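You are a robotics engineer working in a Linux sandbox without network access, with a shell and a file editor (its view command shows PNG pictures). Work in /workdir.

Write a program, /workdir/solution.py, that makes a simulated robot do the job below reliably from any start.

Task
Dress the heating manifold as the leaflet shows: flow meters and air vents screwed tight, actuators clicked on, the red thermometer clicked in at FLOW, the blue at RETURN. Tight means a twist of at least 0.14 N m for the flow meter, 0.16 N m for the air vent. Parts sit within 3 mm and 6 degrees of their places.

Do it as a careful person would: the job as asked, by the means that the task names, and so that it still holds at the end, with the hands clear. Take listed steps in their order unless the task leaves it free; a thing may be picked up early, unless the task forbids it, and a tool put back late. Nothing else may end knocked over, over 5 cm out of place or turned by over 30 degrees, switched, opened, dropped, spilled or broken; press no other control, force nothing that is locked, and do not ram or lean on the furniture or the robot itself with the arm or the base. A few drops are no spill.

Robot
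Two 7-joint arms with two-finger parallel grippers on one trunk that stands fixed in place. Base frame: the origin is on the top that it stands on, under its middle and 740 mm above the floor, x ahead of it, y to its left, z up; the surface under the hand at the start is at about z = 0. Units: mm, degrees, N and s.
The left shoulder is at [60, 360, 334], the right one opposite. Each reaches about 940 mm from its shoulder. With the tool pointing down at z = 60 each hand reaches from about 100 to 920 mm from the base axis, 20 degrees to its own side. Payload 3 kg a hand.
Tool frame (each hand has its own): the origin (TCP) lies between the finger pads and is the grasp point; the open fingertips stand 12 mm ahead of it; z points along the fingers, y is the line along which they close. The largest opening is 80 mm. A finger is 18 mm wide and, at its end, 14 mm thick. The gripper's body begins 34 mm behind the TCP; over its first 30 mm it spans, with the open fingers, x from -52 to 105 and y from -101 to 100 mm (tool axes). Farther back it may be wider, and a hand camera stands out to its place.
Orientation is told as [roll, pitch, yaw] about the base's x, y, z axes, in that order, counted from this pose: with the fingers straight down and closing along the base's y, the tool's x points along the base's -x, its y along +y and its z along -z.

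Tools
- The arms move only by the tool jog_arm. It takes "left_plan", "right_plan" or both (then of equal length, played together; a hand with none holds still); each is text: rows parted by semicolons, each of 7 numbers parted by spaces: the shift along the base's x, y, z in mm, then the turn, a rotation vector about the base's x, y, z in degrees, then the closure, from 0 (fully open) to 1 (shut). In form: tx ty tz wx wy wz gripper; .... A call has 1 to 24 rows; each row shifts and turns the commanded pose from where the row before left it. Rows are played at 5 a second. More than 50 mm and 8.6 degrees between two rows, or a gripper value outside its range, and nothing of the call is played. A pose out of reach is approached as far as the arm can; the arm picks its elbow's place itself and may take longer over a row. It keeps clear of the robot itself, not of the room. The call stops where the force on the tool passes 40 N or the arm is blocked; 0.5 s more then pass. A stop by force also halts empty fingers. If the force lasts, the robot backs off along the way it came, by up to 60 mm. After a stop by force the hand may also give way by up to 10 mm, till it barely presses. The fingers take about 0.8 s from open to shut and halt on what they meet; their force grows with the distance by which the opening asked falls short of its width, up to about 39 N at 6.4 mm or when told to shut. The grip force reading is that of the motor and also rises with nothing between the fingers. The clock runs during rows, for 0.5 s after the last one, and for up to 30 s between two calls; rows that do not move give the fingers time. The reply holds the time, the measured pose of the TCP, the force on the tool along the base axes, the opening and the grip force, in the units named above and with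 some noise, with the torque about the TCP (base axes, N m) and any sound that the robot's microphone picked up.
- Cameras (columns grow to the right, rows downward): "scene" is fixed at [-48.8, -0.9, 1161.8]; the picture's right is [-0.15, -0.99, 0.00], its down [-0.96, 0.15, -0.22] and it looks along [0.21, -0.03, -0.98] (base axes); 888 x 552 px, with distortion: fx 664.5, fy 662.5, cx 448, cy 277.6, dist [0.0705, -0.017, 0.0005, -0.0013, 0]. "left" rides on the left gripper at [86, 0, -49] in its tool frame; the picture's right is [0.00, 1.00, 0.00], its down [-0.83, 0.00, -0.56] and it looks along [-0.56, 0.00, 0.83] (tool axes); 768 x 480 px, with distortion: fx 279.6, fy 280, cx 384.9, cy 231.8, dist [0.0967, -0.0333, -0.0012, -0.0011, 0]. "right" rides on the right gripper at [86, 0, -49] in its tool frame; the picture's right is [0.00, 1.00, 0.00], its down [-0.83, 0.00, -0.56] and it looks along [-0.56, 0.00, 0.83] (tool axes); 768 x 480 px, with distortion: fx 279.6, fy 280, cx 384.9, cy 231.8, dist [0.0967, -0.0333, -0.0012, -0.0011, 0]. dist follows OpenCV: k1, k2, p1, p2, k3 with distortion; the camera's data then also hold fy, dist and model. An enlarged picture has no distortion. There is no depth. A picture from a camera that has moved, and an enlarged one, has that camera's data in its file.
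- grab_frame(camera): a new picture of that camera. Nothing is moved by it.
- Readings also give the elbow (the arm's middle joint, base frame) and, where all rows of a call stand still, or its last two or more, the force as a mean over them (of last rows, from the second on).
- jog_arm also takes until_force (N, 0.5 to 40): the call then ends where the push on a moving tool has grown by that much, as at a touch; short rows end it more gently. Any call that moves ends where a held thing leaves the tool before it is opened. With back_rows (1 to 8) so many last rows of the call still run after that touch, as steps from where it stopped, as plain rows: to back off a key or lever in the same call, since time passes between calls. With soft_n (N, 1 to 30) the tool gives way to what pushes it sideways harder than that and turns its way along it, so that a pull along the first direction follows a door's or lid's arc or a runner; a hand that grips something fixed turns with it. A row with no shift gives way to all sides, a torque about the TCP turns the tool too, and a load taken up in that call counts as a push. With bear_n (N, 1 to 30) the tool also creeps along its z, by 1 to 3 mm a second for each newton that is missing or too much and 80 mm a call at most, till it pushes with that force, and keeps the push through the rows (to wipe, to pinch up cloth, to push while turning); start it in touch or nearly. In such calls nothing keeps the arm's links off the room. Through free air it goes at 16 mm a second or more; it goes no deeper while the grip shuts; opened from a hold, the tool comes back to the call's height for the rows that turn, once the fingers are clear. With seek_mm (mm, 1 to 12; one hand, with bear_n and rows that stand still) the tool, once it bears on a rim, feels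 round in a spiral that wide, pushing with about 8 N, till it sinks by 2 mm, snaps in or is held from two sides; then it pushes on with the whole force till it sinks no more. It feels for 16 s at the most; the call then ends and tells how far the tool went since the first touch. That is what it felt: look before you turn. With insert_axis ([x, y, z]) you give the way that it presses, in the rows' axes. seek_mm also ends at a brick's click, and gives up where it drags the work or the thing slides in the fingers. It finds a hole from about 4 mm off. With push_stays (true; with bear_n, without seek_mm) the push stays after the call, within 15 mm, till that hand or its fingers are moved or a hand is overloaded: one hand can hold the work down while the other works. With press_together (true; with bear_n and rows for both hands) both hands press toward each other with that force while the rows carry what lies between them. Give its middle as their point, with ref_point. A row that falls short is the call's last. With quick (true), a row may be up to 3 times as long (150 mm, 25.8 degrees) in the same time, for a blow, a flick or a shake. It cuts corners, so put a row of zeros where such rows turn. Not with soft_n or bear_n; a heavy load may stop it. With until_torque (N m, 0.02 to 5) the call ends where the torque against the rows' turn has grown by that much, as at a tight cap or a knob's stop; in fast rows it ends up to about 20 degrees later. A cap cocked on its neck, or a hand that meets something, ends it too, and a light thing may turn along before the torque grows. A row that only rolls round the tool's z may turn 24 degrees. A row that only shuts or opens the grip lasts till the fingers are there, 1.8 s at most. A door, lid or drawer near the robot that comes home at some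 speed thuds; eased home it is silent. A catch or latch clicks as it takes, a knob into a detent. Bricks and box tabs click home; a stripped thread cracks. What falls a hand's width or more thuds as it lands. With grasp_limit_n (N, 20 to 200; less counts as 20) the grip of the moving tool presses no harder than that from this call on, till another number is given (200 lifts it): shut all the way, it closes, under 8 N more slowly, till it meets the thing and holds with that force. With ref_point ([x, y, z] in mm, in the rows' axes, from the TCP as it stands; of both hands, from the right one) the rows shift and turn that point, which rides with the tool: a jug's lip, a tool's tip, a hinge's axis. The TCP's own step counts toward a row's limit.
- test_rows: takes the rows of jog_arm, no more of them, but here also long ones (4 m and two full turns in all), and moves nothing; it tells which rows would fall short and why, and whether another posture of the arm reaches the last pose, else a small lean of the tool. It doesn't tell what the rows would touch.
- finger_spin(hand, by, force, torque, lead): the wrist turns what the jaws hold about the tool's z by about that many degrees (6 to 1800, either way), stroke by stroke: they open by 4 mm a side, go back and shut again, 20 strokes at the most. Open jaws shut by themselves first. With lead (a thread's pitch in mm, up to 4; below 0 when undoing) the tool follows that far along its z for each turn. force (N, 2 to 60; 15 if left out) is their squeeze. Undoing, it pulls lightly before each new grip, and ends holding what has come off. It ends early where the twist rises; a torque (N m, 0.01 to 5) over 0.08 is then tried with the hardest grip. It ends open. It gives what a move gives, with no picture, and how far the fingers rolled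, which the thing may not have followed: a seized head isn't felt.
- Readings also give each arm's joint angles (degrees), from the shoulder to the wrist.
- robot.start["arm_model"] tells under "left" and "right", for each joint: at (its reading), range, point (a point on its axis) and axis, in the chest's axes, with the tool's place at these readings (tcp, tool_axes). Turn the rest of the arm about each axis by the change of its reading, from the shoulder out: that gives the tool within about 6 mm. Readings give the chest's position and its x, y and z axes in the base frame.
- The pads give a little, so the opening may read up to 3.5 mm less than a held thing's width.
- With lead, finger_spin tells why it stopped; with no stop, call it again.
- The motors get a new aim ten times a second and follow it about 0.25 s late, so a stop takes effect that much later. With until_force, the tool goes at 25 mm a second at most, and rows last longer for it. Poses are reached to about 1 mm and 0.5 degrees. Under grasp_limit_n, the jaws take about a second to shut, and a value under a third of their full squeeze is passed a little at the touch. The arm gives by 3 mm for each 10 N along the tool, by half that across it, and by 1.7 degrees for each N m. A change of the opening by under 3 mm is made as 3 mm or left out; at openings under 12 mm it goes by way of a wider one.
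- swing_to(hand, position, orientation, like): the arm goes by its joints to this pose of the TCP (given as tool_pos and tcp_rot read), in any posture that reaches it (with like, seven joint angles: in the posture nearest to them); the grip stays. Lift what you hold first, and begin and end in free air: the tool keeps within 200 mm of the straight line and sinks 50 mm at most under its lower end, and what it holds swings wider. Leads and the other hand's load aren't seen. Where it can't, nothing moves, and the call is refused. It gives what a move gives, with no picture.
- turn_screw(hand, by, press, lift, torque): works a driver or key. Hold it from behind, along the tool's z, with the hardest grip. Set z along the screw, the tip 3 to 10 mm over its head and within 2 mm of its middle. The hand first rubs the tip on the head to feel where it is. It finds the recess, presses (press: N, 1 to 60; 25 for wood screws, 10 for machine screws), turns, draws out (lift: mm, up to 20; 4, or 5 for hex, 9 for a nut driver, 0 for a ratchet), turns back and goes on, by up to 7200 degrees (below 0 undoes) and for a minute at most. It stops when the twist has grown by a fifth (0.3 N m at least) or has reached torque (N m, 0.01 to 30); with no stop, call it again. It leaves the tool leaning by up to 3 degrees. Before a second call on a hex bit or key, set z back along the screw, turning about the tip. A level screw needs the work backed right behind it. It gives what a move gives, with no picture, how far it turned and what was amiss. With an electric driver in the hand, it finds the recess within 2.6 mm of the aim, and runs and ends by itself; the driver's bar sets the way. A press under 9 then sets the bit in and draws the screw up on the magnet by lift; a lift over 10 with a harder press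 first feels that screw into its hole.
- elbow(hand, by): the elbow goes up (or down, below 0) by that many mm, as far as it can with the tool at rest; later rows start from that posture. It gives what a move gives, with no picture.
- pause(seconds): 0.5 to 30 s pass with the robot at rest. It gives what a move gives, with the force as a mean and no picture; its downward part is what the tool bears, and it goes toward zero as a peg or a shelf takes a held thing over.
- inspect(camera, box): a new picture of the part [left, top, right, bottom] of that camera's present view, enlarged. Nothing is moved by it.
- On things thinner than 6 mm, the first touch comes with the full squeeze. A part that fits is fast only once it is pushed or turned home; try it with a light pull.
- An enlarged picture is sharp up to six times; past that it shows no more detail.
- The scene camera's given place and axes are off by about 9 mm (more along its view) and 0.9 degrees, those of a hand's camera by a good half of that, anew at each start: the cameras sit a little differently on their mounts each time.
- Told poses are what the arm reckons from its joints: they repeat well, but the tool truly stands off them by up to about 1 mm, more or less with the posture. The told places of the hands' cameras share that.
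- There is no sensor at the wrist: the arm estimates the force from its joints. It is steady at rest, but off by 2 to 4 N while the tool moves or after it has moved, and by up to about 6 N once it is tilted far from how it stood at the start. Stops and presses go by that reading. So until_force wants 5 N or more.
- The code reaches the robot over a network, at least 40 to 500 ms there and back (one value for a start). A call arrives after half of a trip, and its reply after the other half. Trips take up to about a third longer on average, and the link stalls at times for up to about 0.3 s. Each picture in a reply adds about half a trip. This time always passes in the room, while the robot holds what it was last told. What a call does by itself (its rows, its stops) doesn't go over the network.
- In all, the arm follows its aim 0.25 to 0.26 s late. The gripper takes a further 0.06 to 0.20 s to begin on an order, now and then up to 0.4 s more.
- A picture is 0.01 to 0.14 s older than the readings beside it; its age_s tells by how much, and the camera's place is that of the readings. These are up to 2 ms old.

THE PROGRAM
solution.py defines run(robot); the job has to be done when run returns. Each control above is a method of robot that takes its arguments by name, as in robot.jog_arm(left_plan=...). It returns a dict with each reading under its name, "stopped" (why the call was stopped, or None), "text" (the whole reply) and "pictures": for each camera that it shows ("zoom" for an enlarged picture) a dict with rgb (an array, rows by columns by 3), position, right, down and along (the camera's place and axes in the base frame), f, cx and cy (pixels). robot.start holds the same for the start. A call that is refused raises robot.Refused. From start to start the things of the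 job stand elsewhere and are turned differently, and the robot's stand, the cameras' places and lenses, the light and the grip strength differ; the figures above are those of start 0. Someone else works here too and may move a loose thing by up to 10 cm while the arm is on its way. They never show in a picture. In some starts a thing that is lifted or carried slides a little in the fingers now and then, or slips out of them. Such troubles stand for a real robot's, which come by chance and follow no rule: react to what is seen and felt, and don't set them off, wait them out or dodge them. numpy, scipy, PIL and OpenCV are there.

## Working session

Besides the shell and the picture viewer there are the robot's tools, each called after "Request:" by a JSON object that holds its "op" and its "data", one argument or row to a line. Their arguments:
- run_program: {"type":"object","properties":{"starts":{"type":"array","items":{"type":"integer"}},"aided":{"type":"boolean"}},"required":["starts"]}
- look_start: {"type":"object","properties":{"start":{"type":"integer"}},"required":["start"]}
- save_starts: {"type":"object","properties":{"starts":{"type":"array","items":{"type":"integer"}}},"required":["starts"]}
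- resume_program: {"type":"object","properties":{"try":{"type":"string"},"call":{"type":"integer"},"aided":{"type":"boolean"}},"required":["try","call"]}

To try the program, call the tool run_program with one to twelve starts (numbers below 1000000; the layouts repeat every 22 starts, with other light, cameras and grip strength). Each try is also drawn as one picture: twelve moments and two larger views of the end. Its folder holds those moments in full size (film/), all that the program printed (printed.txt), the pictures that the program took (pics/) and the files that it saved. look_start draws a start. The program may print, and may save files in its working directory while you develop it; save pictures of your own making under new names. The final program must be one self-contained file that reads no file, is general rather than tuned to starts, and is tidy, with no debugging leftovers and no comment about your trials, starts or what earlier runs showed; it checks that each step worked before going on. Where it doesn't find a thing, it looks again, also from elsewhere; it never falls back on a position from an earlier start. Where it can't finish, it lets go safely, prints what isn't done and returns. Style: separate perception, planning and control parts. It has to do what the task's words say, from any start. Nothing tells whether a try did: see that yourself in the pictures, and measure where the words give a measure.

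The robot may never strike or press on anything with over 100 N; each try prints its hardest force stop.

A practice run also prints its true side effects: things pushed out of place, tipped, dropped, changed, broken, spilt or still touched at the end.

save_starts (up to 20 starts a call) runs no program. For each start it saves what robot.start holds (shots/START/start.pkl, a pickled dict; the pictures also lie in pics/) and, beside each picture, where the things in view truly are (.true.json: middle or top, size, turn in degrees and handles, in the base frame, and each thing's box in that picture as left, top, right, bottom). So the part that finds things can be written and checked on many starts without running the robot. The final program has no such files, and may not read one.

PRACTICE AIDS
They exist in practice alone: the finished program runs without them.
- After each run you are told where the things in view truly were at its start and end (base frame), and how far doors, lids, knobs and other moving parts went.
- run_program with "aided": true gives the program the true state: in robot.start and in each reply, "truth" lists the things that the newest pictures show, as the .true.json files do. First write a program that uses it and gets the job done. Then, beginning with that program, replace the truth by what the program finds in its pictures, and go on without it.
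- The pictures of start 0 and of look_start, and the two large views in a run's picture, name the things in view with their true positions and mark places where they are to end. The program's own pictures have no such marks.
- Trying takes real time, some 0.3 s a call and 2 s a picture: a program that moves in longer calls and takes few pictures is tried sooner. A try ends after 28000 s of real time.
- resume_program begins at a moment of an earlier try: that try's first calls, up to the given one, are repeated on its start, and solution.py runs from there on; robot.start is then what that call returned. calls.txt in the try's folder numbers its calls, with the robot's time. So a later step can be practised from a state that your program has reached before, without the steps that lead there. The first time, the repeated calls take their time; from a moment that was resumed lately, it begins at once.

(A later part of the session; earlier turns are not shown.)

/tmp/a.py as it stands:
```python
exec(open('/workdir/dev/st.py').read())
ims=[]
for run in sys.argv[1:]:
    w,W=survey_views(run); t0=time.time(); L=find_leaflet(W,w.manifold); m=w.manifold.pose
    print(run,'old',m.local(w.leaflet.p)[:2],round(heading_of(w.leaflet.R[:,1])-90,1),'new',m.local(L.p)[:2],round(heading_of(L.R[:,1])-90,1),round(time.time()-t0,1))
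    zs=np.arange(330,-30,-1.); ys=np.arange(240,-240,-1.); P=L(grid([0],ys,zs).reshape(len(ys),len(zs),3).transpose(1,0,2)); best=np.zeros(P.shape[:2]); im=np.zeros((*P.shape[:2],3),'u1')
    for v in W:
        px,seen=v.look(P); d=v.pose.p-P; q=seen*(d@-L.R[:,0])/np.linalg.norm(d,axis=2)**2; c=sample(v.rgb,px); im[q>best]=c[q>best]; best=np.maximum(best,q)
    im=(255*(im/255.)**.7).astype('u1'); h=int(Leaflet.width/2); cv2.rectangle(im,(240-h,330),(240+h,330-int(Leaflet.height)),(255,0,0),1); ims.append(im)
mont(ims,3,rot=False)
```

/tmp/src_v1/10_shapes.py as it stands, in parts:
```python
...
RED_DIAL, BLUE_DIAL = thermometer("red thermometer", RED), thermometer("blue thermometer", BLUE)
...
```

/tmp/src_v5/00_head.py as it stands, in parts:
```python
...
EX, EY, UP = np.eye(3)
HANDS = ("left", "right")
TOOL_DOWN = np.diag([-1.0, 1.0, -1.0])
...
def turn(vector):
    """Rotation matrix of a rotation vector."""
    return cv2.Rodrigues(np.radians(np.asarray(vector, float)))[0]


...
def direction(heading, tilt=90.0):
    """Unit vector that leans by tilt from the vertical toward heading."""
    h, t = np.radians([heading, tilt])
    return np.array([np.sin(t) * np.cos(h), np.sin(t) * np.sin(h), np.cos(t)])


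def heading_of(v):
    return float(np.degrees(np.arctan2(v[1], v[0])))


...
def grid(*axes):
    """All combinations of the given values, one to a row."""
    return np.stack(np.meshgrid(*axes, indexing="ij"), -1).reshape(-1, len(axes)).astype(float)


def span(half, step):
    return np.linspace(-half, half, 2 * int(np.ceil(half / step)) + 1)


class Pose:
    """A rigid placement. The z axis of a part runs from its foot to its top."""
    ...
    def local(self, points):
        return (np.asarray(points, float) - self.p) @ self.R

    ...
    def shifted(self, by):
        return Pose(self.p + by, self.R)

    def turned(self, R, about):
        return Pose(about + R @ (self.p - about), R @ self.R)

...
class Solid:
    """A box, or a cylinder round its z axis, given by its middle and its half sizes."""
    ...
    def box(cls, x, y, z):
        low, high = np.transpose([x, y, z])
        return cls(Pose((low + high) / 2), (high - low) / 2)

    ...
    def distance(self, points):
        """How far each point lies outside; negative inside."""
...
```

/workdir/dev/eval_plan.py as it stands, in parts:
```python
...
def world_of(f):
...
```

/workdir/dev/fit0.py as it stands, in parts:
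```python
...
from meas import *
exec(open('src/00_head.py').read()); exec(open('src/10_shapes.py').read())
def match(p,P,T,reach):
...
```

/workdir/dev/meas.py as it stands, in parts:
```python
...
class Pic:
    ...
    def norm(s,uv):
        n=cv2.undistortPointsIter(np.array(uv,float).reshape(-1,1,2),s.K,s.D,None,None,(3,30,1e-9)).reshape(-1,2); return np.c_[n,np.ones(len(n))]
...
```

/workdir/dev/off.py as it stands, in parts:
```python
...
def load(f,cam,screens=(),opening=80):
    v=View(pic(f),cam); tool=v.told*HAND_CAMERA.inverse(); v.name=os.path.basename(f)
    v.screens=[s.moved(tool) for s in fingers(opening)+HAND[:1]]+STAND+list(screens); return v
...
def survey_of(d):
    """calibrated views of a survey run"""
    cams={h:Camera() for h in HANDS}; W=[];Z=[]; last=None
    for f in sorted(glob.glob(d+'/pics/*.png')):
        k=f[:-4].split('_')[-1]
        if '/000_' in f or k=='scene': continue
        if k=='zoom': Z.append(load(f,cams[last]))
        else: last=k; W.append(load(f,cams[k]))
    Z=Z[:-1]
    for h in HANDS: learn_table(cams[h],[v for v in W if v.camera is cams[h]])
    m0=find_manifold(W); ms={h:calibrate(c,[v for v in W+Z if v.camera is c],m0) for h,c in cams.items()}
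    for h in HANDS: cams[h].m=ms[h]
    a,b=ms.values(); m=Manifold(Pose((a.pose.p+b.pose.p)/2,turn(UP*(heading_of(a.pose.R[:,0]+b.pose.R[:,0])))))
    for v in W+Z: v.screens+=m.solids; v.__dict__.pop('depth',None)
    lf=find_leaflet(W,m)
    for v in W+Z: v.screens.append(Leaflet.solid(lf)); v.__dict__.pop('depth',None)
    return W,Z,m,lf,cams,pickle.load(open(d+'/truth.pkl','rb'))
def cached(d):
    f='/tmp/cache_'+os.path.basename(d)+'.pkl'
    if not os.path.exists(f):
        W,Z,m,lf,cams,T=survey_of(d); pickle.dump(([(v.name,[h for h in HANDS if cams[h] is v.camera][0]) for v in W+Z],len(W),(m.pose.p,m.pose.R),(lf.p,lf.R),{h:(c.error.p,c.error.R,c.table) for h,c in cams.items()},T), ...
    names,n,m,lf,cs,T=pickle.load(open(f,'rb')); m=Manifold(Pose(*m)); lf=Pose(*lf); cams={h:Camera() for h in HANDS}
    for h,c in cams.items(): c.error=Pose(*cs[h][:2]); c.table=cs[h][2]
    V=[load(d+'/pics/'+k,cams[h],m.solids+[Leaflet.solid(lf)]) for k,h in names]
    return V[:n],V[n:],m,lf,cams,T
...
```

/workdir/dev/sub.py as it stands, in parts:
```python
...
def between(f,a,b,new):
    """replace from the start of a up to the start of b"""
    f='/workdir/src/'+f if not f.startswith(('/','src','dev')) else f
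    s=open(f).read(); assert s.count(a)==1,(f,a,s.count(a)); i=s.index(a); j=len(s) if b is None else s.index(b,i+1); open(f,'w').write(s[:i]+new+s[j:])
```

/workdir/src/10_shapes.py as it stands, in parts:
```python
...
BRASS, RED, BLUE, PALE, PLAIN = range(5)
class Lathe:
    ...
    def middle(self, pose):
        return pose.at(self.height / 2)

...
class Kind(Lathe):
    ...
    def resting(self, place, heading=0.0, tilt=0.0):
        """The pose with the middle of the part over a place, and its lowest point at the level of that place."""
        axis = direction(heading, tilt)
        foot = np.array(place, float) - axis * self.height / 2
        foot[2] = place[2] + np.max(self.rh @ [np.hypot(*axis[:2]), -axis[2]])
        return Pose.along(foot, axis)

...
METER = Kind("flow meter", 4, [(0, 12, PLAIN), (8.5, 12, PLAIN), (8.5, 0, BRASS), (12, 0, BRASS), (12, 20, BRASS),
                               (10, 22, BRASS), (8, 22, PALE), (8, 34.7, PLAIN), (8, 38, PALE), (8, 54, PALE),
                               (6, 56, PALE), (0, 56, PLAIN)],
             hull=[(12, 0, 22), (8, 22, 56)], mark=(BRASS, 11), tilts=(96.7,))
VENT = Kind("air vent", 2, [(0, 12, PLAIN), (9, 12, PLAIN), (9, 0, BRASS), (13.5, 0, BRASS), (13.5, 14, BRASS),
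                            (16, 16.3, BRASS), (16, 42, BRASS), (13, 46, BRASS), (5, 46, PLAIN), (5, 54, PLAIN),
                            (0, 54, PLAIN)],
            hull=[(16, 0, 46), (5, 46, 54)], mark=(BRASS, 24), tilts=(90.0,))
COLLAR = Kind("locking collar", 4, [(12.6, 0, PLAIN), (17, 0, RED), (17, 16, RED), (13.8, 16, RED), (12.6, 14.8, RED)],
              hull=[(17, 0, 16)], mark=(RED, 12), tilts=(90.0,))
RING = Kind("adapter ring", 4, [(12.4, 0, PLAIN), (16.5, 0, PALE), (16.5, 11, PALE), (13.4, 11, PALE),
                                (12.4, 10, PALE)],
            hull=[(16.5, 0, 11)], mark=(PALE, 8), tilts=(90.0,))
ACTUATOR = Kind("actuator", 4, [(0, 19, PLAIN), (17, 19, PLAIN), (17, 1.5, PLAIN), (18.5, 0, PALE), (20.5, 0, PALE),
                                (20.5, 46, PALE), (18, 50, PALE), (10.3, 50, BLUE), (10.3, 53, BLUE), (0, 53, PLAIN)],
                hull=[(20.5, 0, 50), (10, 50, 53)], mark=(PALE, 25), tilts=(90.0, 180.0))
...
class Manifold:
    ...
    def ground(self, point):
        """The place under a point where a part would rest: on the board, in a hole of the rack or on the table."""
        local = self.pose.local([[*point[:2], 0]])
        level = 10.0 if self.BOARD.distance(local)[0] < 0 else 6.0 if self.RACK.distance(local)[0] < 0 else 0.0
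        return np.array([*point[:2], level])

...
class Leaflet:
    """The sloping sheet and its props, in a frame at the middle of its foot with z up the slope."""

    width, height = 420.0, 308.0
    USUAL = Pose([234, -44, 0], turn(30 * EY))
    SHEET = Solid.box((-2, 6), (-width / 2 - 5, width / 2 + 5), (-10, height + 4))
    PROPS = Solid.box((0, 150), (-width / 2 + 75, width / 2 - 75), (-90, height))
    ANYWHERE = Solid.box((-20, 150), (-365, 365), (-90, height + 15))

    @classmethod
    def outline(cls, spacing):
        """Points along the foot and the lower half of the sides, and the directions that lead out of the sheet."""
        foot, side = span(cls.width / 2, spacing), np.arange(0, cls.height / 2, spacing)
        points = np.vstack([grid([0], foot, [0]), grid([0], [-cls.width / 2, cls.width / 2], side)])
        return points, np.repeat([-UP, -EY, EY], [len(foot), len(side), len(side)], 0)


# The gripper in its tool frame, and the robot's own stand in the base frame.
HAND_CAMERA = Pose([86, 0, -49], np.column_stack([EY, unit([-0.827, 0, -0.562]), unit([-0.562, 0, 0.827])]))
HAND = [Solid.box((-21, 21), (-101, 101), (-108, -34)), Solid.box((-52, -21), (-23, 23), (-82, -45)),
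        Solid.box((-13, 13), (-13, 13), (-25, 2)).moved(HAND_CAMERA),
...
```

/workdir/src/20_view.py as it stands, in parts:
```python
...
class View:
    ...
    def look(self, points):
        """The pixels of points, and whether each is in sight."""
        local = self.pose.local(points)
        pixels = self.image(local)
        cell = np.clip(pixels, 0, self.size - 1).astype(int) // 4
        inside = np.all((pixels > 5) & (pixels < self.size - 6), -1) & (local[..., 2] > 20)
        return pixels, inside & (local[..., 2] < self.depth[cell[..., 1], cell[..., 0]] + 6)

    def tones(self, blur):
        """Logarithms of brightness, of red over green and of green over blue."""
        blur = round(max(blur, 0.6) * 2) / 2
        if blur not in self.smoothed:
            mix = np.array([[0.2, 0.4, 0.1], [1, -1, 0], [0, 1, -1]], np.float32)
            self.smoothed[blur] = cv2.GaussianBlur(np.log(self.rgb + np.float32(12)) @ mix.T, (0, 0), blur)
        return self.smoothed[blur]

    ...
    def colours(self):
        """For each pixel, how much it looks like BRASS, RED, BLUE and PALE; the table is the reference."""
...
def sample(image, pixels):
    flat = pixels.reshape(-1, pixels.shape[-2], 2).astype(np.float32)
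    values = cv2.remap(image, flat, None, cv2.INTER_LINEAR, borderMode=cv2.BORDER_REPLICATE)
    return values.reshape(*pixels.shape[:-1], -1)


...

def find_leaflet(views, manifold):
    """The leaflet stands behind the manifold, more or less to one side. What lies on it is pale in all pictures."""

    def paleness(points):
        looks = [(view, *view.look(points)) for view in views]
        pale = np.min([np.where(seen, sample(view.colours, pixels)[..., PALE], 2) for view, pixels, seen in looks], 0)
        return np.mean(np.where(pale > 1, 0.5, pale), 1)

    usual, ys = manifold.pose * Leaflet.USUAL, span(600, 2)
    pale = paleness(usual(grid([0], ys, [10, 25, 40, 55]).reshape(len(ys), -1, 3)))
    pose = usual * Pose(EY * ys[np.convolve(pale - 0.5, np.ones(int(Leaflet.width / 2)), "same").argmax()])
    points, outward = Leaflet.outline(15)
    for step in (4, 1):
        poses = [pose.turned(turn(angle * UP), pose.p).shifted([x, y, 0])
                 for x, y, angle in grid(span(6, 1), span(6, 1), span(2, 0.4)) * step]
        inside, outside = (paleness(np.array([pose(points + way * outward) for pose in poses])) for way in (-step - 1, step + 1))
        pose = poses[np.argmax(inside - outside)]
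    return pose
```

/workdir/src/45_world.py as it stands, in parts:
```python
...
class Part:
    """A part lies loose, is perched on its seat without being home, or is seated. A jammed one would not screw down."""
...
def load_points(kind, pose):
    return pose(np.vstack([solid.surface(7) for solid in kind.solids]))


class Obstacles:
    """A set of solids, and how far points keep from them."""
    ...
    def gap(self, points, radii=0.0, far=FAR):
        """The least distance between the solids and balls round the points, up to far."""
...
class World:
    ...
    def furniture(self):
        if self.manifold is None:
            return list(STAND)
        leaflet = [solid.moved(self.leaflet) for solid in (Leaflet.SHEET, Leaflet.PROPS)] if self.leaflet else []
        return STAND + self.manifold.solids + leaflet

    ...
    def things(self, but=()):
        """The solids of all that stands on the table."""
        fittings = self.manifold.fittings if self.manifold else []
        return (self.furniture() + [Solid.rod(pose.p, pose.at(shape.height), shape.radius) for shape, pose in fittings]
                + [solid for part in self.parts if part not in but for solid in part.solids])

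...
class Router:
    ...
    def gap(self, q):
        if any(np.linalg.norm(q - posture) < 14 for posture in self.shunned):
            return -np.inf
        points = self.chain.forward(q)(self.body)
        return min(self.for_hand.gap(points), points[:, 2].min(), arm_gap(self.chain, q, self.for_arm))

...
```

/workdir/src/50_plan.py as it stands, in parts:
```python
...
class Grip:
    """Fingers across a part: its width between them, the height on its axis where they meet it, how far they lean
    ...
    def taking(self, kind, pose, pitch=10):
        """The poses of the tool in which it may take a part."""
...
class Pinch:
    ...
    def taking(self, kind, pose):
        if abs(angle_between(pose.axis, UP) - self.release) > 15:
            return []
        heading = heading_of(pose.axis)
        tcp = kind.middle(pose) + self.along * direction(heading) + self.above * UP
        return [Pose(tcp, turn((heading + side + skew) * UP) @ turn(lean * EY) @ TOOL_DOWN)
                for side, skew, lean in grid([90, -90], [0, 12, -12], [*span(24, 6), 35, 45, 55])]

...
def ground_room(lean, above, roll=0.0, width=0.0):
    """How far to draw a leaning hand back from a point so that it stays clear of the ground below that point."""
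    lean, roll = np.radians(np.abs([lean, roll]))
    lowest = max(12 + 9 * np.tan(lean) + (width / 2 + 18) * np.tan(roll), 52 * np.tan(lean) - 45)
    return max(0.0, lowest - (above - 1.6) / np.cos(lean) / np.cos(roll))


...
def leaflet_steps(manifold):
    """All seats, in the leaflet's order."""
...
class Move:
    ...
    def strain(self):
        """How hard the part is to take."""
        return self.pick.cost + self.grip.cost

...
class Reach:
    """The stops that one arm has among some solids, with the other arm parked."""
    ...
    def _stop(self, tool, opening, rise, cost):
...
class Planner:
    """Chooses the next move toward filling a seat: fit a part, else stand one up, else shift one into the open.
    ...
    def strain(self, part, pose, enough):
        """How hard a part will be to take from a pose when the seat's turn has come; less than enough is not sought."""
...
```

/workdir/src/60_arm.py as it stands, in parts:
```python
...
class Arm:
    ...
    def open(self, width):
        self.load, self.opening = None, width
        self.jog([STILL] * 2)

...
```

View /workdir/v/m.png

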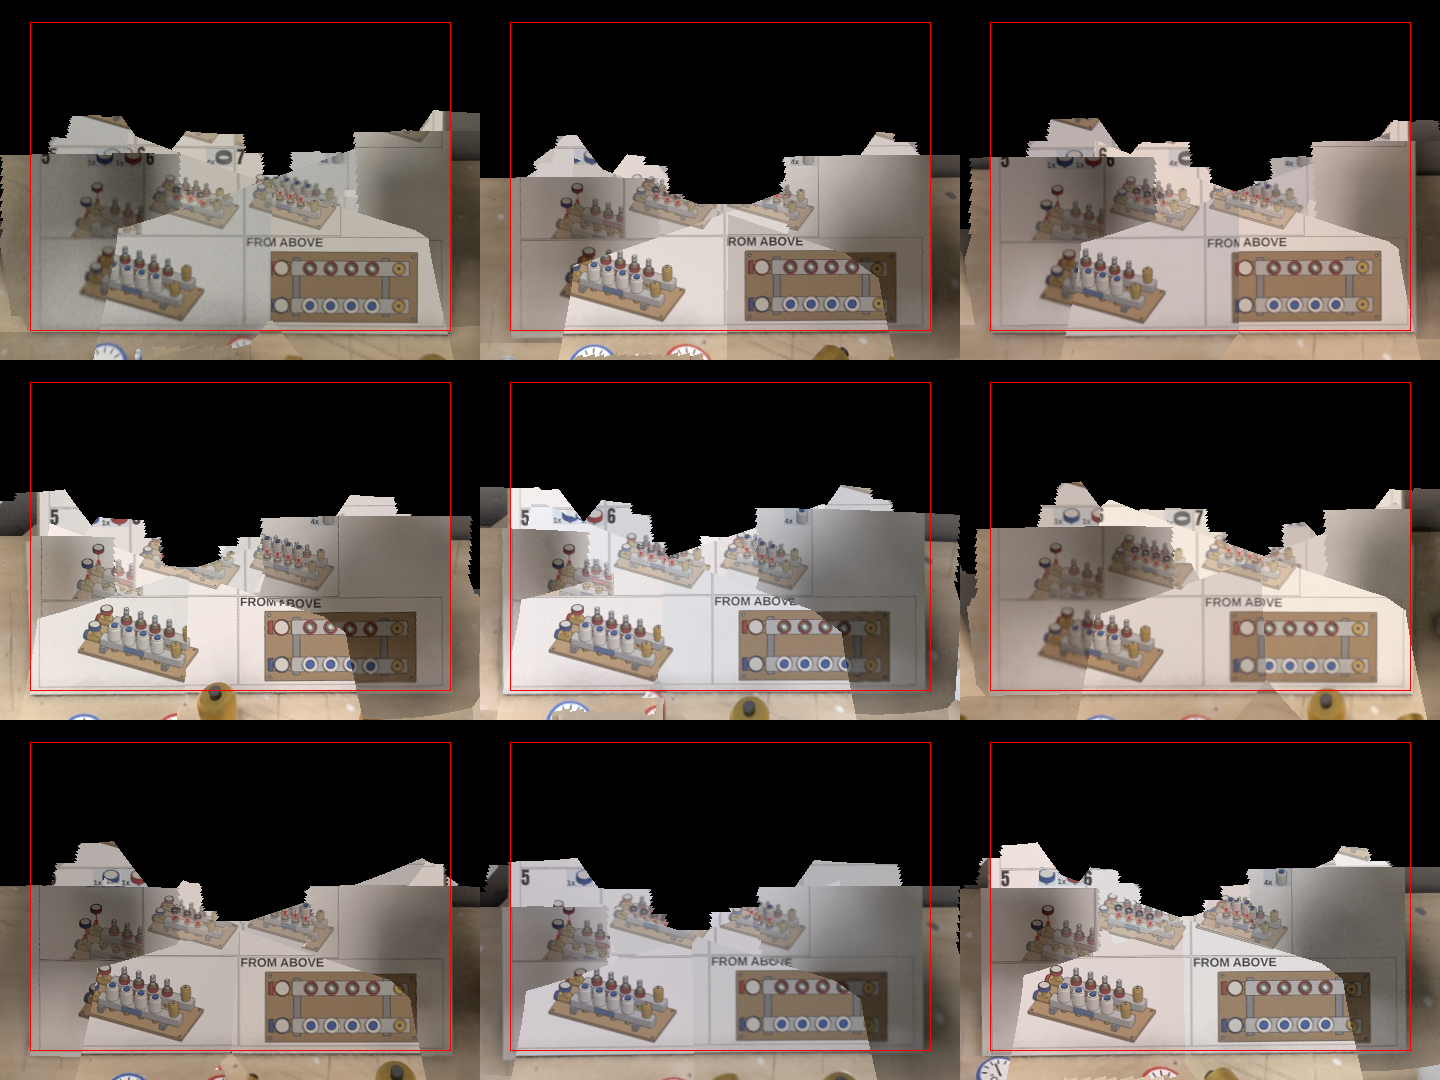

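```bash
cd /workdir; export OMP_NUM_THREADS=1 OPENBLAS_NUM_THREADS=1; python3 - <<'E'
import sys; sys.path.insert(0,'dev'); from sub import *
between('10_shapes.py','''    ANYWHERE = Solid''','\n\n# The gripper in its tool frame','''    ANYWHERE = Solid.box((-20, 150), (-365, 365), (-90, height + 15))
    FOOT, RULES = grid([0], span(width / 2 - 10, 15), [0]), grid([0], [-201, 0, 201], np.arange(15, 90, 8))
''')
between('20_view.py','def find_leaflet',None,'''def find_leaflet(views, manifold):
    """The leaflet stands behind the manifold, more or less to one side. It is pale, and ruled down its middle and sides."""

    def mean_over(poses, points, image_of):
        looks = [(view, *view.look(np.array([pose(points) for pose in poses]))) for view in views]
        total = sum(sample(image_of(view), pixels)[..., 0] * seen for view, pixels, seen in looks)
        return np.mean(total / (sum(seen for *_, seen in looks) + 0.1), 1)

    def paleness(poses, points):
        return mean_over(poses, points, lambda view: view.colours[..., PALE] - 0.5)

    def thin_lines(view):
        return np.minimum(cv2.morphologyEx(view.tones(0.6)[..., 0], cv2.MORPH_BLACKHAT, np.ones((5, 5))), 0.08)

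    poses = [manifold.pose * Leaflet.USUAL * Pose(y * EY) for y in span(600, 2)]
    pale = paleness(poses, grid([0], [0], [10, 25, 40, 55]))
    pose = poses[np.convolve(pale, np.ones(int(Leaflet.width / 2)), "same").argmax()]
    poses = [pose.turned(turn(angle * UP), pose.p).shifted(x * EX) for x, angle in grid(span(30, 1), span(8, 0.4))]
    pose = poses[np.argmax(paleness(poses, Leaflet.FOOT + 3 * UP) - paleness(poses, Leaflet.FOOT - 3 * UP))]
    poses = [pose * Pose(y * EY) for y in span(25, 1)]
    return poses[mean_over(poses, Leaflet.RULES, thin_lines).argmax()]


''')
E
python3 /tmp/a.py 044_start59 044_start55 044_start56 044_start58 044_start60 041_start44 041_start50 041_start52 041_start53 039_start46 039_start47 039_start51 037_start45 037_start48 037_start49
```

```text
044_start59 old [227.09 -44.89] 1.0 new [223.99 -36.99] -0.8 1.6
044_start55 old [235.56 -81.08] 0.5 new [235. -75.] 0.0 1.5
044_start56 old [249.14 -40.84] 0.5 new [249.   -37.03] 0.1 1.6
044_start58 old [ 244.49 -112.19] 1.6 new [ 242. -109.] 0.0 1.6
044_start60 old [236.71 -89.99] 3.2 new [236.67 -93.98] 3.2 1.5
041_start44 old [241.62 -41.83] 0.5 new [242.   -44.02] 0.2 1.6
041_start50 old [242.92 -54.49] 1.3 new [244.03 -59.01] 1.6 1.5
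041_start52 old [248.62 -90.85] 0.4 new [249.   -85.99] -0.0 1.5
041_start53 old [236.74 -79.56] 1.0 new [236. -75.] 0.0 1.7
039_start46 old [235.77 -79.9 ] 0.7 new [235. -75.] -0.0 1.6
039_start47 old [242.86 -57.97] -0.9 new [243.   -54.01] -1.2 1.6
039_start51 old [235.29 -79.95] 0.2 new [235. -76.] 0.0 1.5
037_start45 old [246.21 -40.47] 0.3 new [244.99 -43.02] -0.3 1.4
037_start48 old [ 243.44 -153.58] 0.0 new [ 241.94 -153.  ] -1.2 1.6
037_start49 old [240.08 -91.79] 0.9 new [239. -87.] -0.0 1.5
```

View /workdir/v/m.png

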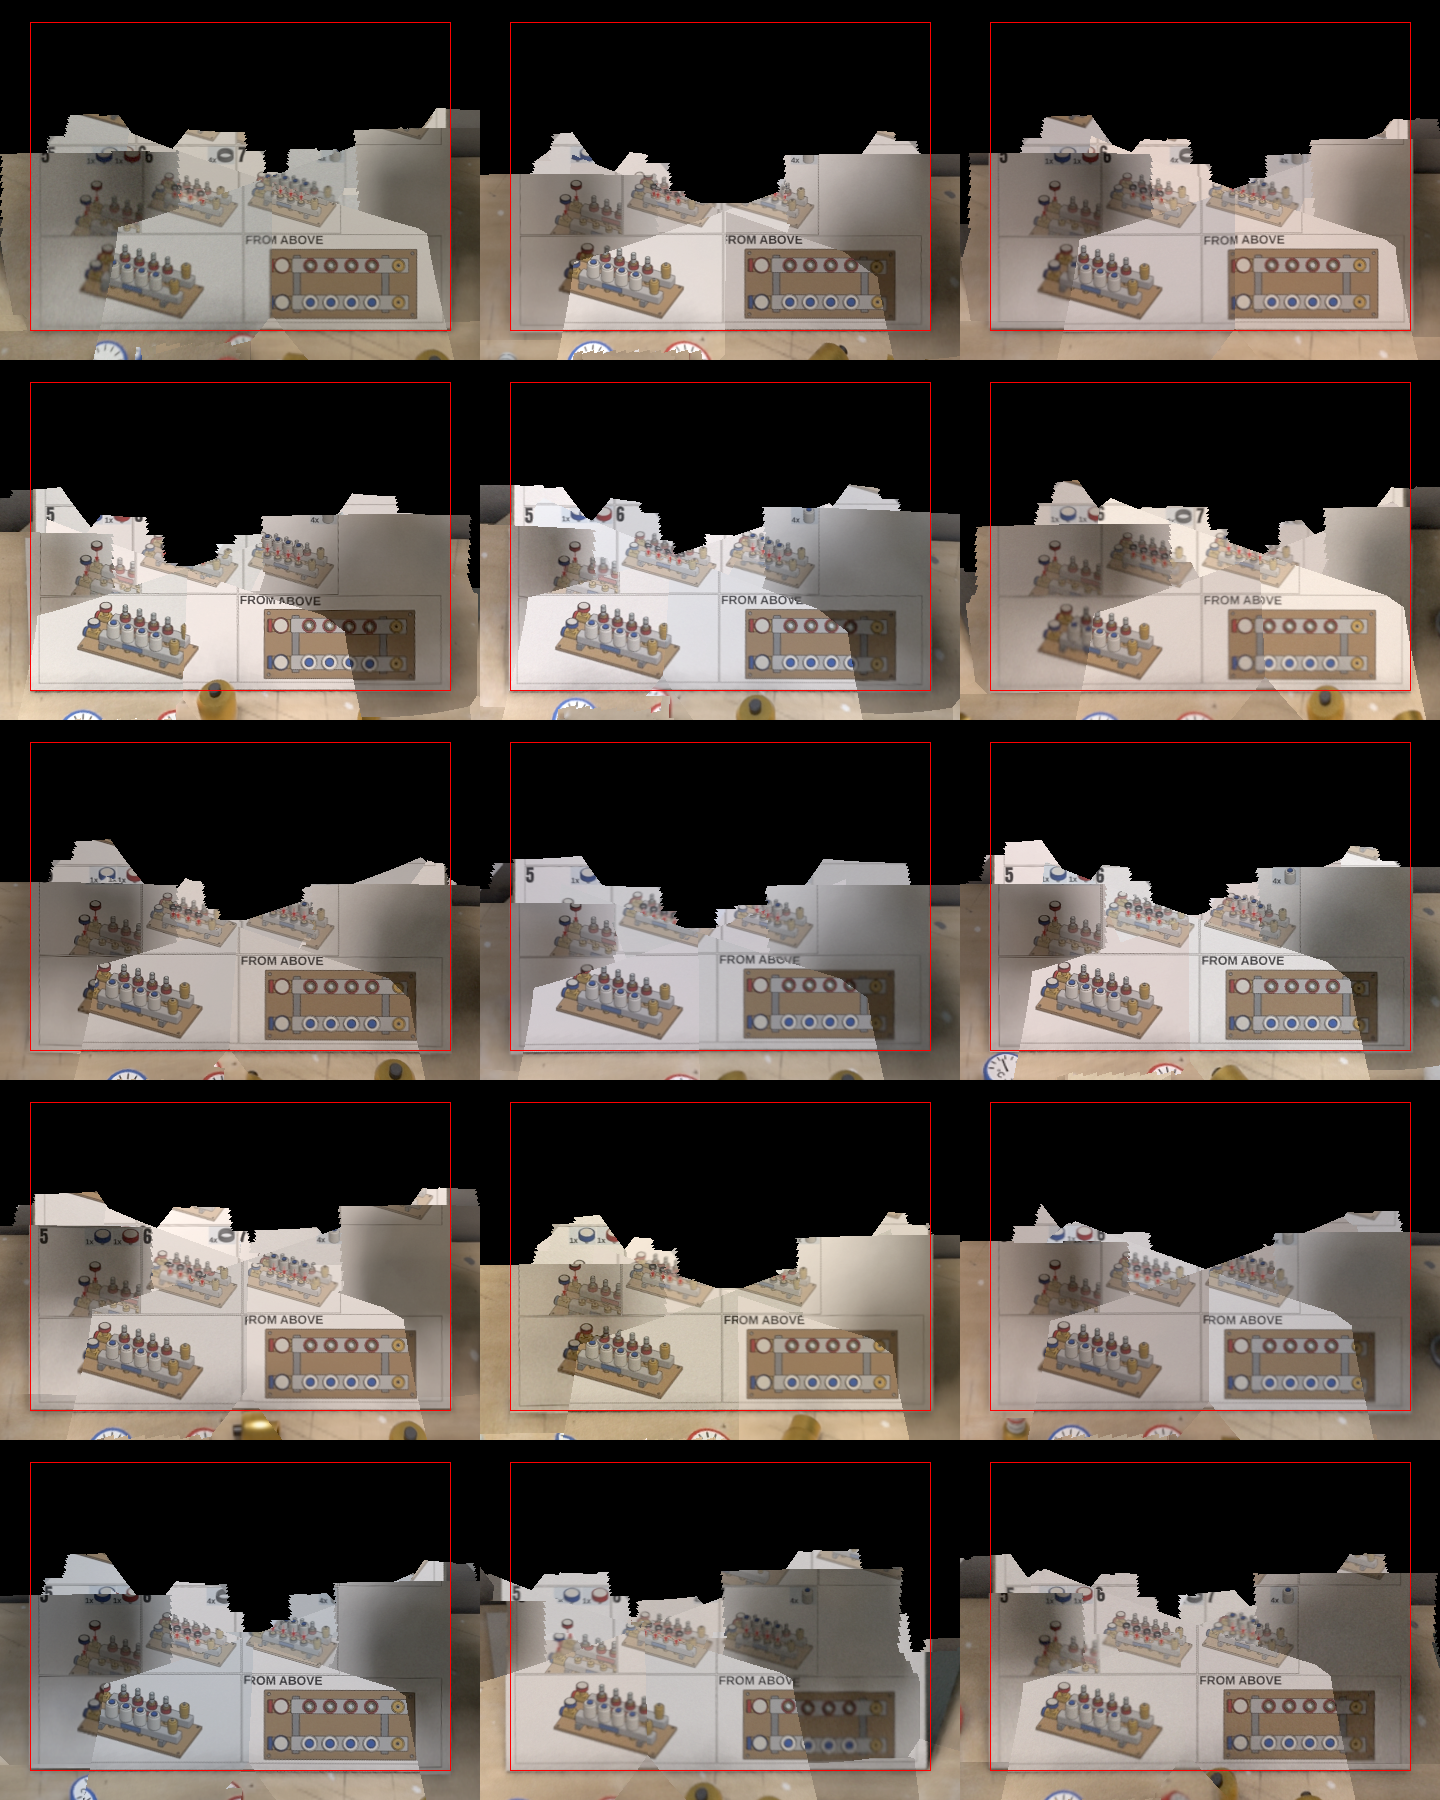

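```bash
cd /workdir; export OMP_NUM_THREADS=1 OPENBLAS_NUM_THREADS=1; sed -i 's/\[Leaflet.solid(lf)\]/[Leaflet.SHEET.moved(lf)]/; s/Leaflet.solid(lf)/Leaflet.SHEET.moved(lf)/' dev/off.py; cat > dev/cover.py <<'E'
# cover.py KIND N : rolled parts, and whether there is a grip for them
exec(open('/workdir/dev/eval_plan.py').read().split("if __name__")[0])
from collections import Counter
KIND={'a':ACTUATOR,'v':VENT,'m':METER,'r':RING,'c':COLLAR,'t':RED_DIAL}
def setup(n,kind):
    w=world_of(f'/workdir/dev/worlds/{n}.pkl'); S=leaflet_steps(w.manifold); i=max(i for i,s in enumerate(S) if s.kind is kind)
    w.parts=[Part(s.kind,s.pose,True) for s in S[:i]]; return w,S[i]
def names(w):
    N=['stand']*3+['base']*8+['bars']*4+['bracket']*2+['board','rack','back wall','east wall','sheet','props']; return N
def rolled(w,kind,rng):
    F=w.furniture(); O=Obstacles(F); m=w.manifold
    while True:
        p=np.array([rng.uniform(200,590),m.pose.p[1]+rng.uniform(-520,450),0]); h=rng.uniform(0,360)
        def at(p,h): return kind.resting(m.ground(p),h,kind.tilts[0] if kind not in (RING,COLLAR) else 0)
        def free(P): return O.gap(load_points(kind,P.shifted(.6*UP)),far=1)>0
        if not free(at(p,h)): continue
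        far=rng.exponential(110 if kind in (ACTUATOR,VENT) else 70); way=direction(h+90) if kind in (ACTUATOR,VENT) else direction(rng.uniform(0,360)); lev=m.ground(p)[2]
        for d in np.arange(0,min(far,450),2):
            q=p+2*way
            if m.ground(q)[2]>lev or not free(at(q,h)):
                if rng.random()<.6:   # it pivots into line with what it met
                    for _ in range(25):
                        c=[(pp,hh) for hh in (h+3,h-3) for pp in [p+1.0*way] if free(at(pp,hh)) and m.ground(pp)[2]<=lev]
                        if not c: break
                        p,h=c[0]
                b=p-rng.choice([0,0,rng.uniform(0,15)])*way
                if free(at(b,h)): p=b
                break
            p=q; lev=m.ground(p)[2]
        if p[0]<-80: continue
        P=at(p,h); pts=load_points(kind,P.shifted(.6*UP)); D=[s.distance(pts).min() for s in F]; N=names(w)
        near=N[int(np.argmin(D))] if min(D)<40 else 'open'
        if lev==10: x=m.pose.local(p)[0]; near='between' if 16<x<74 else 'on board'
        return P,near
LAY=sorted(int(os.path.basename(f)[:-4]) for f in glob.glob('/workdir/dev/worlds/*.pkl'))
def trial(a):
    k,i=a; kind=KIND[k]; rng=np.random.default_rng(i); n=LAY[i%len(LAY)]; w,seat=setup(n,kind); P,near=rolled(w,kind,rng)
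    part=Part(kind,P); w.parts.append(part); t=time.time()
    s=0 if near=='open' and abs(P.p[1])<560 else Planner(w,seat).strain(part,P,3)
    return i,n,near,s,part.middle,heading_of(P.axis),w.manifold.pose.local(part.middle),time.time()-t
if __name__=='__main__':
    for k in sys.argv[1]:
        with Pool(2) as p: R=p.map(trial,[(k,i) for i in range(int(sys.argv[2]))],chunksize=4)
        tot=Counter(r[2] for r in R); bad=Counter(r[2] for r in R if r[3]==np.inf)
        print(KIND[k].name,'no grip: %d of %d'%(sum(bad.values()),len(R)),{n:f'{bad[n]}/{t}' for n,t in tot.most_common()},'max time %.1f'%max(r[-1] for r in R))
        pickle.dump(R,open(f'/tmp/cover_{k}.pkl','wb'))
        if len(sys.argv)>3:
            for r in sorted(R,key=lambda r:r[2]):
                if r[3]==np.inf: print('   ',r[0],r[1],r[2],r[4].round(),round(r[5]),'local',r[6].round()[:2])
E
ls dev/worlds; time python3 dev/cover.py avm 400
```

```text
0.pkl
1.pkl
10.pkl
11.pkl
12.pkl
13.pkl
14.pkl
15.pkl
16.pkl
17.pkl
18.pkl
19.pkl
2.pkl
20.pkl
21.pkl
3.pkl
4.pkl
5.pkl
6.pkl
7.pkl
8.pkl
9.pkl
actuator no grip: 65 of 400 {'open': '7/249', 'board': '13/66', 'sheet': '15/45', 'base': '12/13', 'back wall': '10/10', 'rack': '2/8', 'stand': '3/4', 'between': '2/2', 'east wall': '0/1', 'on board': '0/1', 'props': '1/1'} max time 0.7
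air vent no grip: 50 of 400 {'open': '7/248', 'board': '5/66', 'sheet': '7/41', 'rack': '5/12', 'base': '9/10', 'back wall': '7/9', 'between': '5/6', 'stand': '2/4', 'on board': '1/2', 'props': '2/2'} max time 1.4
flow meter no grip: 30 of 400 {'open': '6/255', 'board': '4/72', 'sheet': '3/40', 'rack': '1/10', 'between': '6/7', 'props': '5/5', 'base': '2/4', 'east wall': '0/3', 'on board': '1/2', 'back wall': '1/1', 'stand': '1/1'} max time 1.9
real	0m49.425s
user	1m35.746s
sys	0m0.543s
```

```bash
cd /workdir; export OMP_NUM_THREADS=1 OPENBLAS_NUM_THREADS=1; python3 - <<'E'
import pickle,numpy as np
np.set_printoptions(suppress=True)
for k in 'am':
  R=pickle.load(open(f'/tmp/cover_{k}.pkl','rb')); print(k)
  for r in sorted(R,key=lambda r:r[2]):
    if r[3]==np.inf: print('   ',r[0],r[1],r[2],r[4].round().astype(int),round(r[5]),'local',r[6].round().astype(int)[:2])
E
```

```text
a
    24 2 back wall [ 707 -509   20] -93 local [ 422 -444]
    84 18 back wall [716 387  20] -90 local [430 352]
    132 0 back wall [705 232  20] -92 local [421 246]
    173 19 back wall [704 595  20] -31 local [420 560]
    197 21 back wall [715 226  20] -90 local [430 290]
    217 19 back wall [714 196  20] -91 local [429 161]
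    232 12 back wall [ 706 -440   20] -82 local [ 420 -375]
    243 1 back wall [626 391  20] -63 local [391 455]
    265 1 back wall [ 632 -381   20] -69 local [ 396 -317]
    280 16 back wall [706 236  20] -83 local [420 201]
    8 8 base [151 391  20] 115 local [-134  356]
    34 12 base [108 265  20] 87 local [-177  331]
    127 17 base [ 163 -402   20] 105 local [-122 -336]
    139 7 base [199 386  20] 31 local [-87 451]
    153 21 base [193 360  20] 84 local [-92 425]
    237 17 base [ 133 -435   20] 75 local [-152 -369]
    245 3 base [ 146 -318   20] 120 local [-140 -453]
    255 13 base [193 345  20] 76 local [-93 410]
    301 15 base [ 139 -445   20] 125 local [-147 -479]
    319 11 base [178 425  20] 105 local [-107  291]
    354 2 base [ 158 -316   20] 70 local [-127 -251]
    389 15 base [  55 -245   20] -179 local [-231 -279]
    335 5 between [324 -83  30] 86 local [ 39 -69]
    357 5 between [ 308 -266   30] 42 local [  23 -252]
    29 7 board [ 288 -338   20] 1 local [   2 -274]
    36 14 board [358  66  20] -176 local [ 74 130]
    39 17 board [ 266 -347   20] -21 local [ -19 -281]
    102 14 board [312  64  20] 179 local [ 28 129]
    108 20 board [ 334 -347   20] 27 local [  49 -282]
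    137 5 board [ 441 -103   20] -180 local [155 -89]
    169 15 board [364 168  20] 166 local [ 79 134]
    171 17 board [260  75  20] -165 local [-25 141]
    185 9 board [ 217 -292   20] -106 local [ -68 -227]
    267 3 board [219 135  20] -85 local [-66   0]
    285 21 board [ 222 -329   20] -20 local [ -64 -265]
    295 9 board [ 301 -338   20] -2 local [  16 -273]
    337 7 board [ 214 -302   20] -80 local [ -72 -237]
    1 1 open [ 46 615  20] 52 local [-189  680]
    32 10 open [389 640  20] -10 local [104 505]
    38 16 open [386 664  20] 14 local [ 99 629]
    116 6 open [387 700  20] -15 local [102 764]
    126 16 open [ 48 778  20] 24 local [-238  743]
    334 4 open [310 663  20] 22 local [ 26 728]
    385 11 open [591 556  20] -76 local [306 422]
    220 0 props [ 655 -219   20] 2 local [ 370 -205]
    149 17 rack [ 473 -137   20] 71 local [188 -71]
    296 10 rack [499 207  20] 96 local [214  72]
    10 10 sheet [ 617 -160   20] -62 local [ 332 -295]
    66 0 sheet [565 179  20] -169 local [280 194]
    69 3 sheet [568 348  20] -106 local [284 213]
    73 7 sheet [ 582 -359   20] 15 local [ 296 -294]
    104 16 sheet [506 -99  20] -86 local [ 220 -134]
    121 11 sheet [508 -66  20] -90 local [ 223 -200]
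    148 16 sheet [491 -28  20] 34 local [206 -63]
    176 0 sheet [ 601 -289   20] -25 local [ 316 -275]
    208 10 sheet [580 274  20] 75 local [295 139]
    215 17 sheet [ 561 -384   20] -2 local [ 276 -317]
    219 21 sheet [ 507 -284   20] -68 local [ 222 -219]
    247 5 sheet [529 139  20] -153 local [244 153]
    257 15 sheet [524 236  20] -162 local [238 202]
    317 9 sheet [ 567 -357   20] 57 local [ 282 -292]
    345 15 sheet [493 -90  20] -72 local [ 208 -123]
    53 9 stand [70 37 20] 119 local [-215  102]
    113 3 stand [ 20 -78  20] 10 local [-265 -212]
    332 2 stand [12 87 20] 106 local [-273  152]
m
    106 18 back wall [ 725 -478   11] 83 local [ 439 -513]
    34 12 base [108 270  11] 87 local [-176  336]
    209 11 base [ 175 -366   11] -93 local [-110 -500]
    57 13 between [ 332 -208   21] 56 local [  46 -144]
    202 4 between [315 -93  21] -87 local [ 31 -28]
    269 5 between [347 -76  21] 87 local [ 62 -62]
    322 14 between [ 315 -125   21] 96 local [ 31 -61]
    335 5 between [343 -89  21] 83 local [ 58 -74]
    357 5 between [ 319 -234   21] 93 local [  34 -220]
    66 0 board [427 -70  11] -90 local [142 -55]
    107 19 board [445 -22  11] -179 local [160 -56]
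    185 9 board [ 210 -283   11] -106 local [ -74 -218]
    267 3 board [232 123  11] -85 local [-52 -12]
    342 12 on board [ 256 -114   21] -83 local [-29 -49]
    1 1 open [256 687  11] 52 local [ 22 752]
    63 19 open [477 658  11] 71 local [193 623]
    76 10 open [590 612  11] -114 local [306 477]
    84 18 open [526 669  11] -90 local [241 634]
    126 16 open [376 598  11] 24 local [ 89 563]
    340 10 open [506 570  11] -151 local [222 435]
    73 7 props [ 627 -292   11] 12 local [ 342 -228]
    208 10 props [613 256  11] 75 local [329 121]
    280 16 props [654 116  11] -83 local [369  81]
    287 1 props [550  40  11] 2 local [314 105]
    317 9 props [ 639 -284   11] 6 local [ 354 -220]
    148 16 rack [477 -29  11] -20 local [192 -64]
    99 11 sheet [565 206  11] -164 local [280  72]
    288 2 sheet [ 501 -200   11] -69 local [ 216 -134]
    296 10 sheet [503 211  11] 93 local [219  76]
    116 6 stand [-38  49  11] 54 local [-323  113]
```

```bash
cd /workdir; export OMP_NUM_THREADS=1 OPENBLAS_NUM_THREADS=1; cat > dev/cover2.py <<'E'
# dense grip families on the cases without a grip
exec(open('/workdir/dev/cover.py').read().split("if __name__")[0])
DIM={'a':dict(cross=[(41,h) for h in (7,16,26,36,43)],pinch=[(34,56)],ab=(-6,0,5),lat=(0,6,-6,12,-12)),
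     'v':dict(cross=[(32,h) for h in (20,28,38)]+[(27,7)],pinch=[(54,56)],ab=(0,5,9),lat=(0,6,-6)),
     'm':dict(cross=[(16,h) for h in (30,40,50)]+[(24,5),(24,14)],pinch=[(54,58)],ab=(4,9),lat=(0,5,-5))}
def family(k,P):
    kind=KIND[k]; D=DIM[k]; out=[]
    for width,h in D['cross']:
        for skew,roll,tilt in grid((0,20,-20,40,-40),(0,12,-12,24,-24),(90,-90,70,-70,110,-110,130,-50,145,-35,50,35,-130,25,155)):
            above=kind.resting(np.zeros(3),0,kind.tilts[0]).at(h)[2]
            g=Grip(width,h,tilt,ground_room(kind.tilts[0]-abs(tilt),above,roll,width),kind.tilts[0],skew,roll)
            if g.ahead>11.5 or g.straddle>76: continue
            for t in g.taking(kind,P): out.append((g.cost+abs(h-26)/40,t,g.straddle,('X',h,tilt,skew,roll,round(g.ahead))))
    hd=heading_of(P.axis)
    for side,skew,lean,ab,lat,roll in grid([90,-90],[0,12,-12,24,-24],[-30,-24,-12,0,12,24,35,45,55,62,70],D['ab'],D['lat'],(0,12,-12)):
        R=turn((hd+side+skew)*UP)@turn(lean*EY)@turn(roll*EX)@TOOL_DOWN
        out.append((.8+abs(skew)/50+abs(lat)/20+abs(roll)/30+abs(lean)/200,Pose(kind.middle(P)+ab*UP+lat*direction(hd+90),R),D['pinch'][0][1]+abs(skew)/2,('P',lean,skew,ab,lat,roll)))
    return sorted(out,key=lambda e:e[0])
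def t2(a):
    k,i=a; kind=KIND[k]; rng=np.random.default_rng(i); n=LAY[i%len(LAY)]; w,seat=setup(n,kind); P,near=rolled(w,kind,rng); res=[]; F=family(k,P); why=Counter()
    for sd in HANDS:
        r=Reach(w,sd,w.things())
        if np.linalg.norm((P.p-r.chain.shoulder)[:2])>900: continue
        got=set()
        for c,t,st,tag in F:
            if tag[0] in got: continue
            room=r.room(t,st)
            if not room: continue
            why[sd+' room']+=1
            if s:=r._stop(t,st,65,0): res.append((sd[0],*[x if isinstance(x,str) else int(x) for x in tag],round(float(s.cost),1))); got.add(tag[0])
    return i,n,near,kind.middle(P).round().astype(int)[:2].tolist(),round(heading_of(P.axis)),res or dict(why)
if __name__=='__main__':
    k=sys.argv[1]; R=pickle.load(open(f'/tmp/cover_{k}.pkl','rb'))
    with Pool(2) as p:
        for o in p.imap(t2,[(k,r[0]) for r in sorted(R,key=lambda r:r[2]) if r[3]==np.inf]): print(*o,flush=True)
E
time python3 dev/cover2.py a
```

```text
Traceback (most recent call last):
  File "/workdir/dev/cover2.py", line 2, in <module>
    exec(open('/workdir/dev/cover.py').read().split("if __name__")[0])
    ~~~~^^^^^^^^^^^^^^^^^^^^^^^^^^^^^^^^^^^^^^^^^^^^^^^^^^^^^^^^^^^^^^
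  File "<string>", line 2
    exec(open('/workdir/dev/eval_plan.py').read().split("
                                                        ^
SyntaxError: unterminated string literal (detected at line 2)

real	0m0.032s
user	0m0.020s
sys	0m0.012s
```

```bash
cd /workdir; export OMP_NUM_THREADS=1 OPENBLAS_NUM_THREADS=1; sed -i '2s/.*/exec(open("\/workdir\/dev\/cover.py").read().rsplit("if __name__",1)[0])/' dev/cover2.py; time python3 dev/cover2.py a
```

```text
24 2 back wall [707, -509] -93 [('r', 'P', -30, 0, 0, 0, 0, 0.7)]
84 18 back wall [716, 387] -90 {'left room': 47}
132 0 back wall [705, 232] -92 {'left room': 37, 'right room': 37}
173 19 back wall [704, 595] -31 {'left room': 15}
197 21 back wall [715, 226] -90 [('r', 'P', 55, 0, 0, -6, 0, 1.2)]
217 19 back wall [714, 196] -91 {}
232 12 back wall [706, -440] -82 [('r', 'P', -30, 0, 0, 0, 0, 0.4)]
243 1 back wall [626, 391] -63 {'left room': 452}
265 1 back wall [632, -381] -69 [('r', 'P', 55, 12, 5, -12, -12, 0.7)]
280 16 back wall [706, 236] -83 {'left room': 61, 'right room': 61}
8 8 base [151, 391] 115 {}
34 12 base [108, 265] 87 {'left room': 2, 'right room': 2}
127 17 base [163, -402] 105 [('r', 'X', 7, 145, 40, 0, 0, 0.6), ('r', 'P', 55, -24, 0, -12, 0, 0.7)]
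139 7 base [199, 386] 31 [('r', 'X', 26, -35, -40, 0, 0, 1.1), ('r', 'P', 35, 24, 5, 0, -12, 1.0)]
153 21 base [193, 360] 84 [('r', 'P', 55, 0, 0, 0, 0, 0.4)]
237 17 base [133, -435] 75 {}
245 3 base [146, -318] 120 {}
255 13 base [193, 345] 76 [('r', 'P', 55, 0, 0, 0, 0, 0.5)]
301 15 base [139, -445] 125 [('r', 'X', 16, 145, 20, 0, 0, 0.8)]
319 11 base [178, 425] 105 [('r', 'P', 45, -24, 5, -12, 12, 0.8)]
354 2 base [158, -316] 70 {}
389 15 base [55, -245] -179 {'left room': 36, 'right room': 36}
335 5 between [324, -83] 86 {}
357 5 between [308, -266] 42 [('r', 'X', 7, 110, 20, 12, 3, 1.5), ('r', 'P', 45, -24, 0, 0, 0, 0.8)]
29 7 board [288, -338] 1 [('r', 'P', -24, 0, 0, 0, 0, 1.7)]
36 14 board [358, 66] -176 [('r', 'P', -12, 0, 0, 0, 0, 1.2)]
39 17 board [266, -347] -21 [('r', 'P', -12, 0, 5, 0, 12, 1.9), ('r', 'X', 36, -50, -40, 0, 0, 1.1)]
102 14 board [312, 64] 179 [('r', 'X', 7, 90, 0, 12, 1, 0.3), ('r', 'P', -12, 0, 0, 0, 0, 0.8)]
108 20 board [334, -347] 27 [('r', 'X', 26, 90, -20, 12, 1, 1.7), ('r', 'P', -24, 0, 0, 0, 0, 0.9)]
137 5 board [441, -103] -180 [('r', 'X', 16, -90, 0, 0, 0, 0.2)]
169 15 board [364, 168] 166 [('r', 'P', -12, 0, 0, 0, 0, 0.4), ('r', 'X', 43, 90, 0, 24, 8, 0.2)]
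171 17 board [260, 75] -165 [('r', 'P', 0, 0, 5, 0, 0, 1.6), ('r', 'X', 43, 90, -20, 12, 1, 0.2)]
185 9 board [217, -292] -106 [('r', 'P', -12, 0, 5, -6, -12, 1.9)]
267 3 board [219, 135] -85 [('r', 'P', -12, 0, 0, 0, 0, 1.0)]
285 21 board [222, -329] -20 [('r', 'X', 26, 90, 20, 12, 1, 2.3)]
295 9 board [301, -338] -2 [('r', 'P', -24, 0, 0, 0, 0, 1.7), ('r', 'X', 36, 70, 0, 24, 10, 2.2)]
337 7 board [214, -302] -80 [('r', 'P', -12, -12, 5, 0, -12, 1.9)]
1 1 open [46, 615] 52 {'left room': 2189}
32 10 open [389, 640] -10 {'left room': 2260}
38 16 open [386, 664] 14 {'left room': 2260}
116 6 open [387, 700] -15 {'left room': 2260}
126 16 open [48, 778] 24 {'left room': 2260}
334 4 open [310, 663] 22 {'left room': 2260}
385 11 open [591, 556] -76 {'left room': 1913}
220 0 props [655, -219] 2 {}
149 17 rack [473, -137] 71 [('r', 'P', 12, -12, 0, 0, 0, 0.8)]
296 10 rack [499, 207] 96 [('r', 'P', 24, 0, 5, 0, 0, 0.8)]
10 10 sheet [617, -160] -62 [('r', 'X', 36, -70, 0, 24, 10, 0.7)]
66 0 sheet [565, 179] -169 [('r', 'P', 35, 0, 5, 0, -12, 0.2)]
69 3 sheet [568, 348] -106 {'left room': 660, 'right room': 660}
73 7 sheet [582, -359] 15 [('r', 'P', 35, 12, 5, -6, 12, 0.8)]
104 16 sheet [506, -99] -86 [('r', 'P', 0, 0, 0, 0, 0, 0.1)]
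121 11 sheet [508, -66] -90 [('r', 'P', 0, 0, 5, 0, 0, 0.1)]
148 16 sheet [491, -28] 34 [('r', 'X', 36, -90, -20, 0, 0, 0.1), ('r', 'P', 0, 24, 5, 0, 12, 0.4)]
176 0 sheet [601, -289] -25 [('r', 'P', 55, 24, 5, -12, 0, 0.5)]
208 10 sheet [580, 274] 75 {'left room': 1, 'right room': 1}
215 17 sheet [561, -384] -2 [('r', 'P', 24, 0, 0, 0, 0, 0.4), ('r', 'X', 7, -110, 40, 0, 0, 0.6)]
219 21 sheet [507, -284] -68 [('r', 'P', 0, 0, 5, 0, 0, 0.1)]
247 5 sheet [529, 139] -153 [('r', 'P', -24, 0, 0, 0, 0, 1.9), ('r', 'X', 36, 70, -40, 0, 0, 0.4)]
257 15 sheet [524, 236] -162 [('r', 'P', -12, -12, 5, 0, 0, 2.8), ('r', 'X', 36, 70, -40, 0, 0, 0.4)]
317 9 sheet [567, -357] 57 [('r', 'X', 7, 145, 20, 0, 0, 0.5), ('r', 'P', 55, -24, 5, 0, 12, 0.3)]
345 15 sheet [493, -90] -72 [('r', 'P', 24, 0, 5, 0, 0, 1.1)]
53 9 stand [70, 37] 119 [('r', 'P', 55, 0, 0, -12, 0, 0.7)]
113 3 stand [20, -78] 10 [('r', 'P', -30, 12, 0, 0, 0, 2.8)]
332 2 stand [12, 87] 106 {'left room': 154, 'right room': 154}
real	2m8.459s
user	4m12.948s
sys	0m0.179s
```

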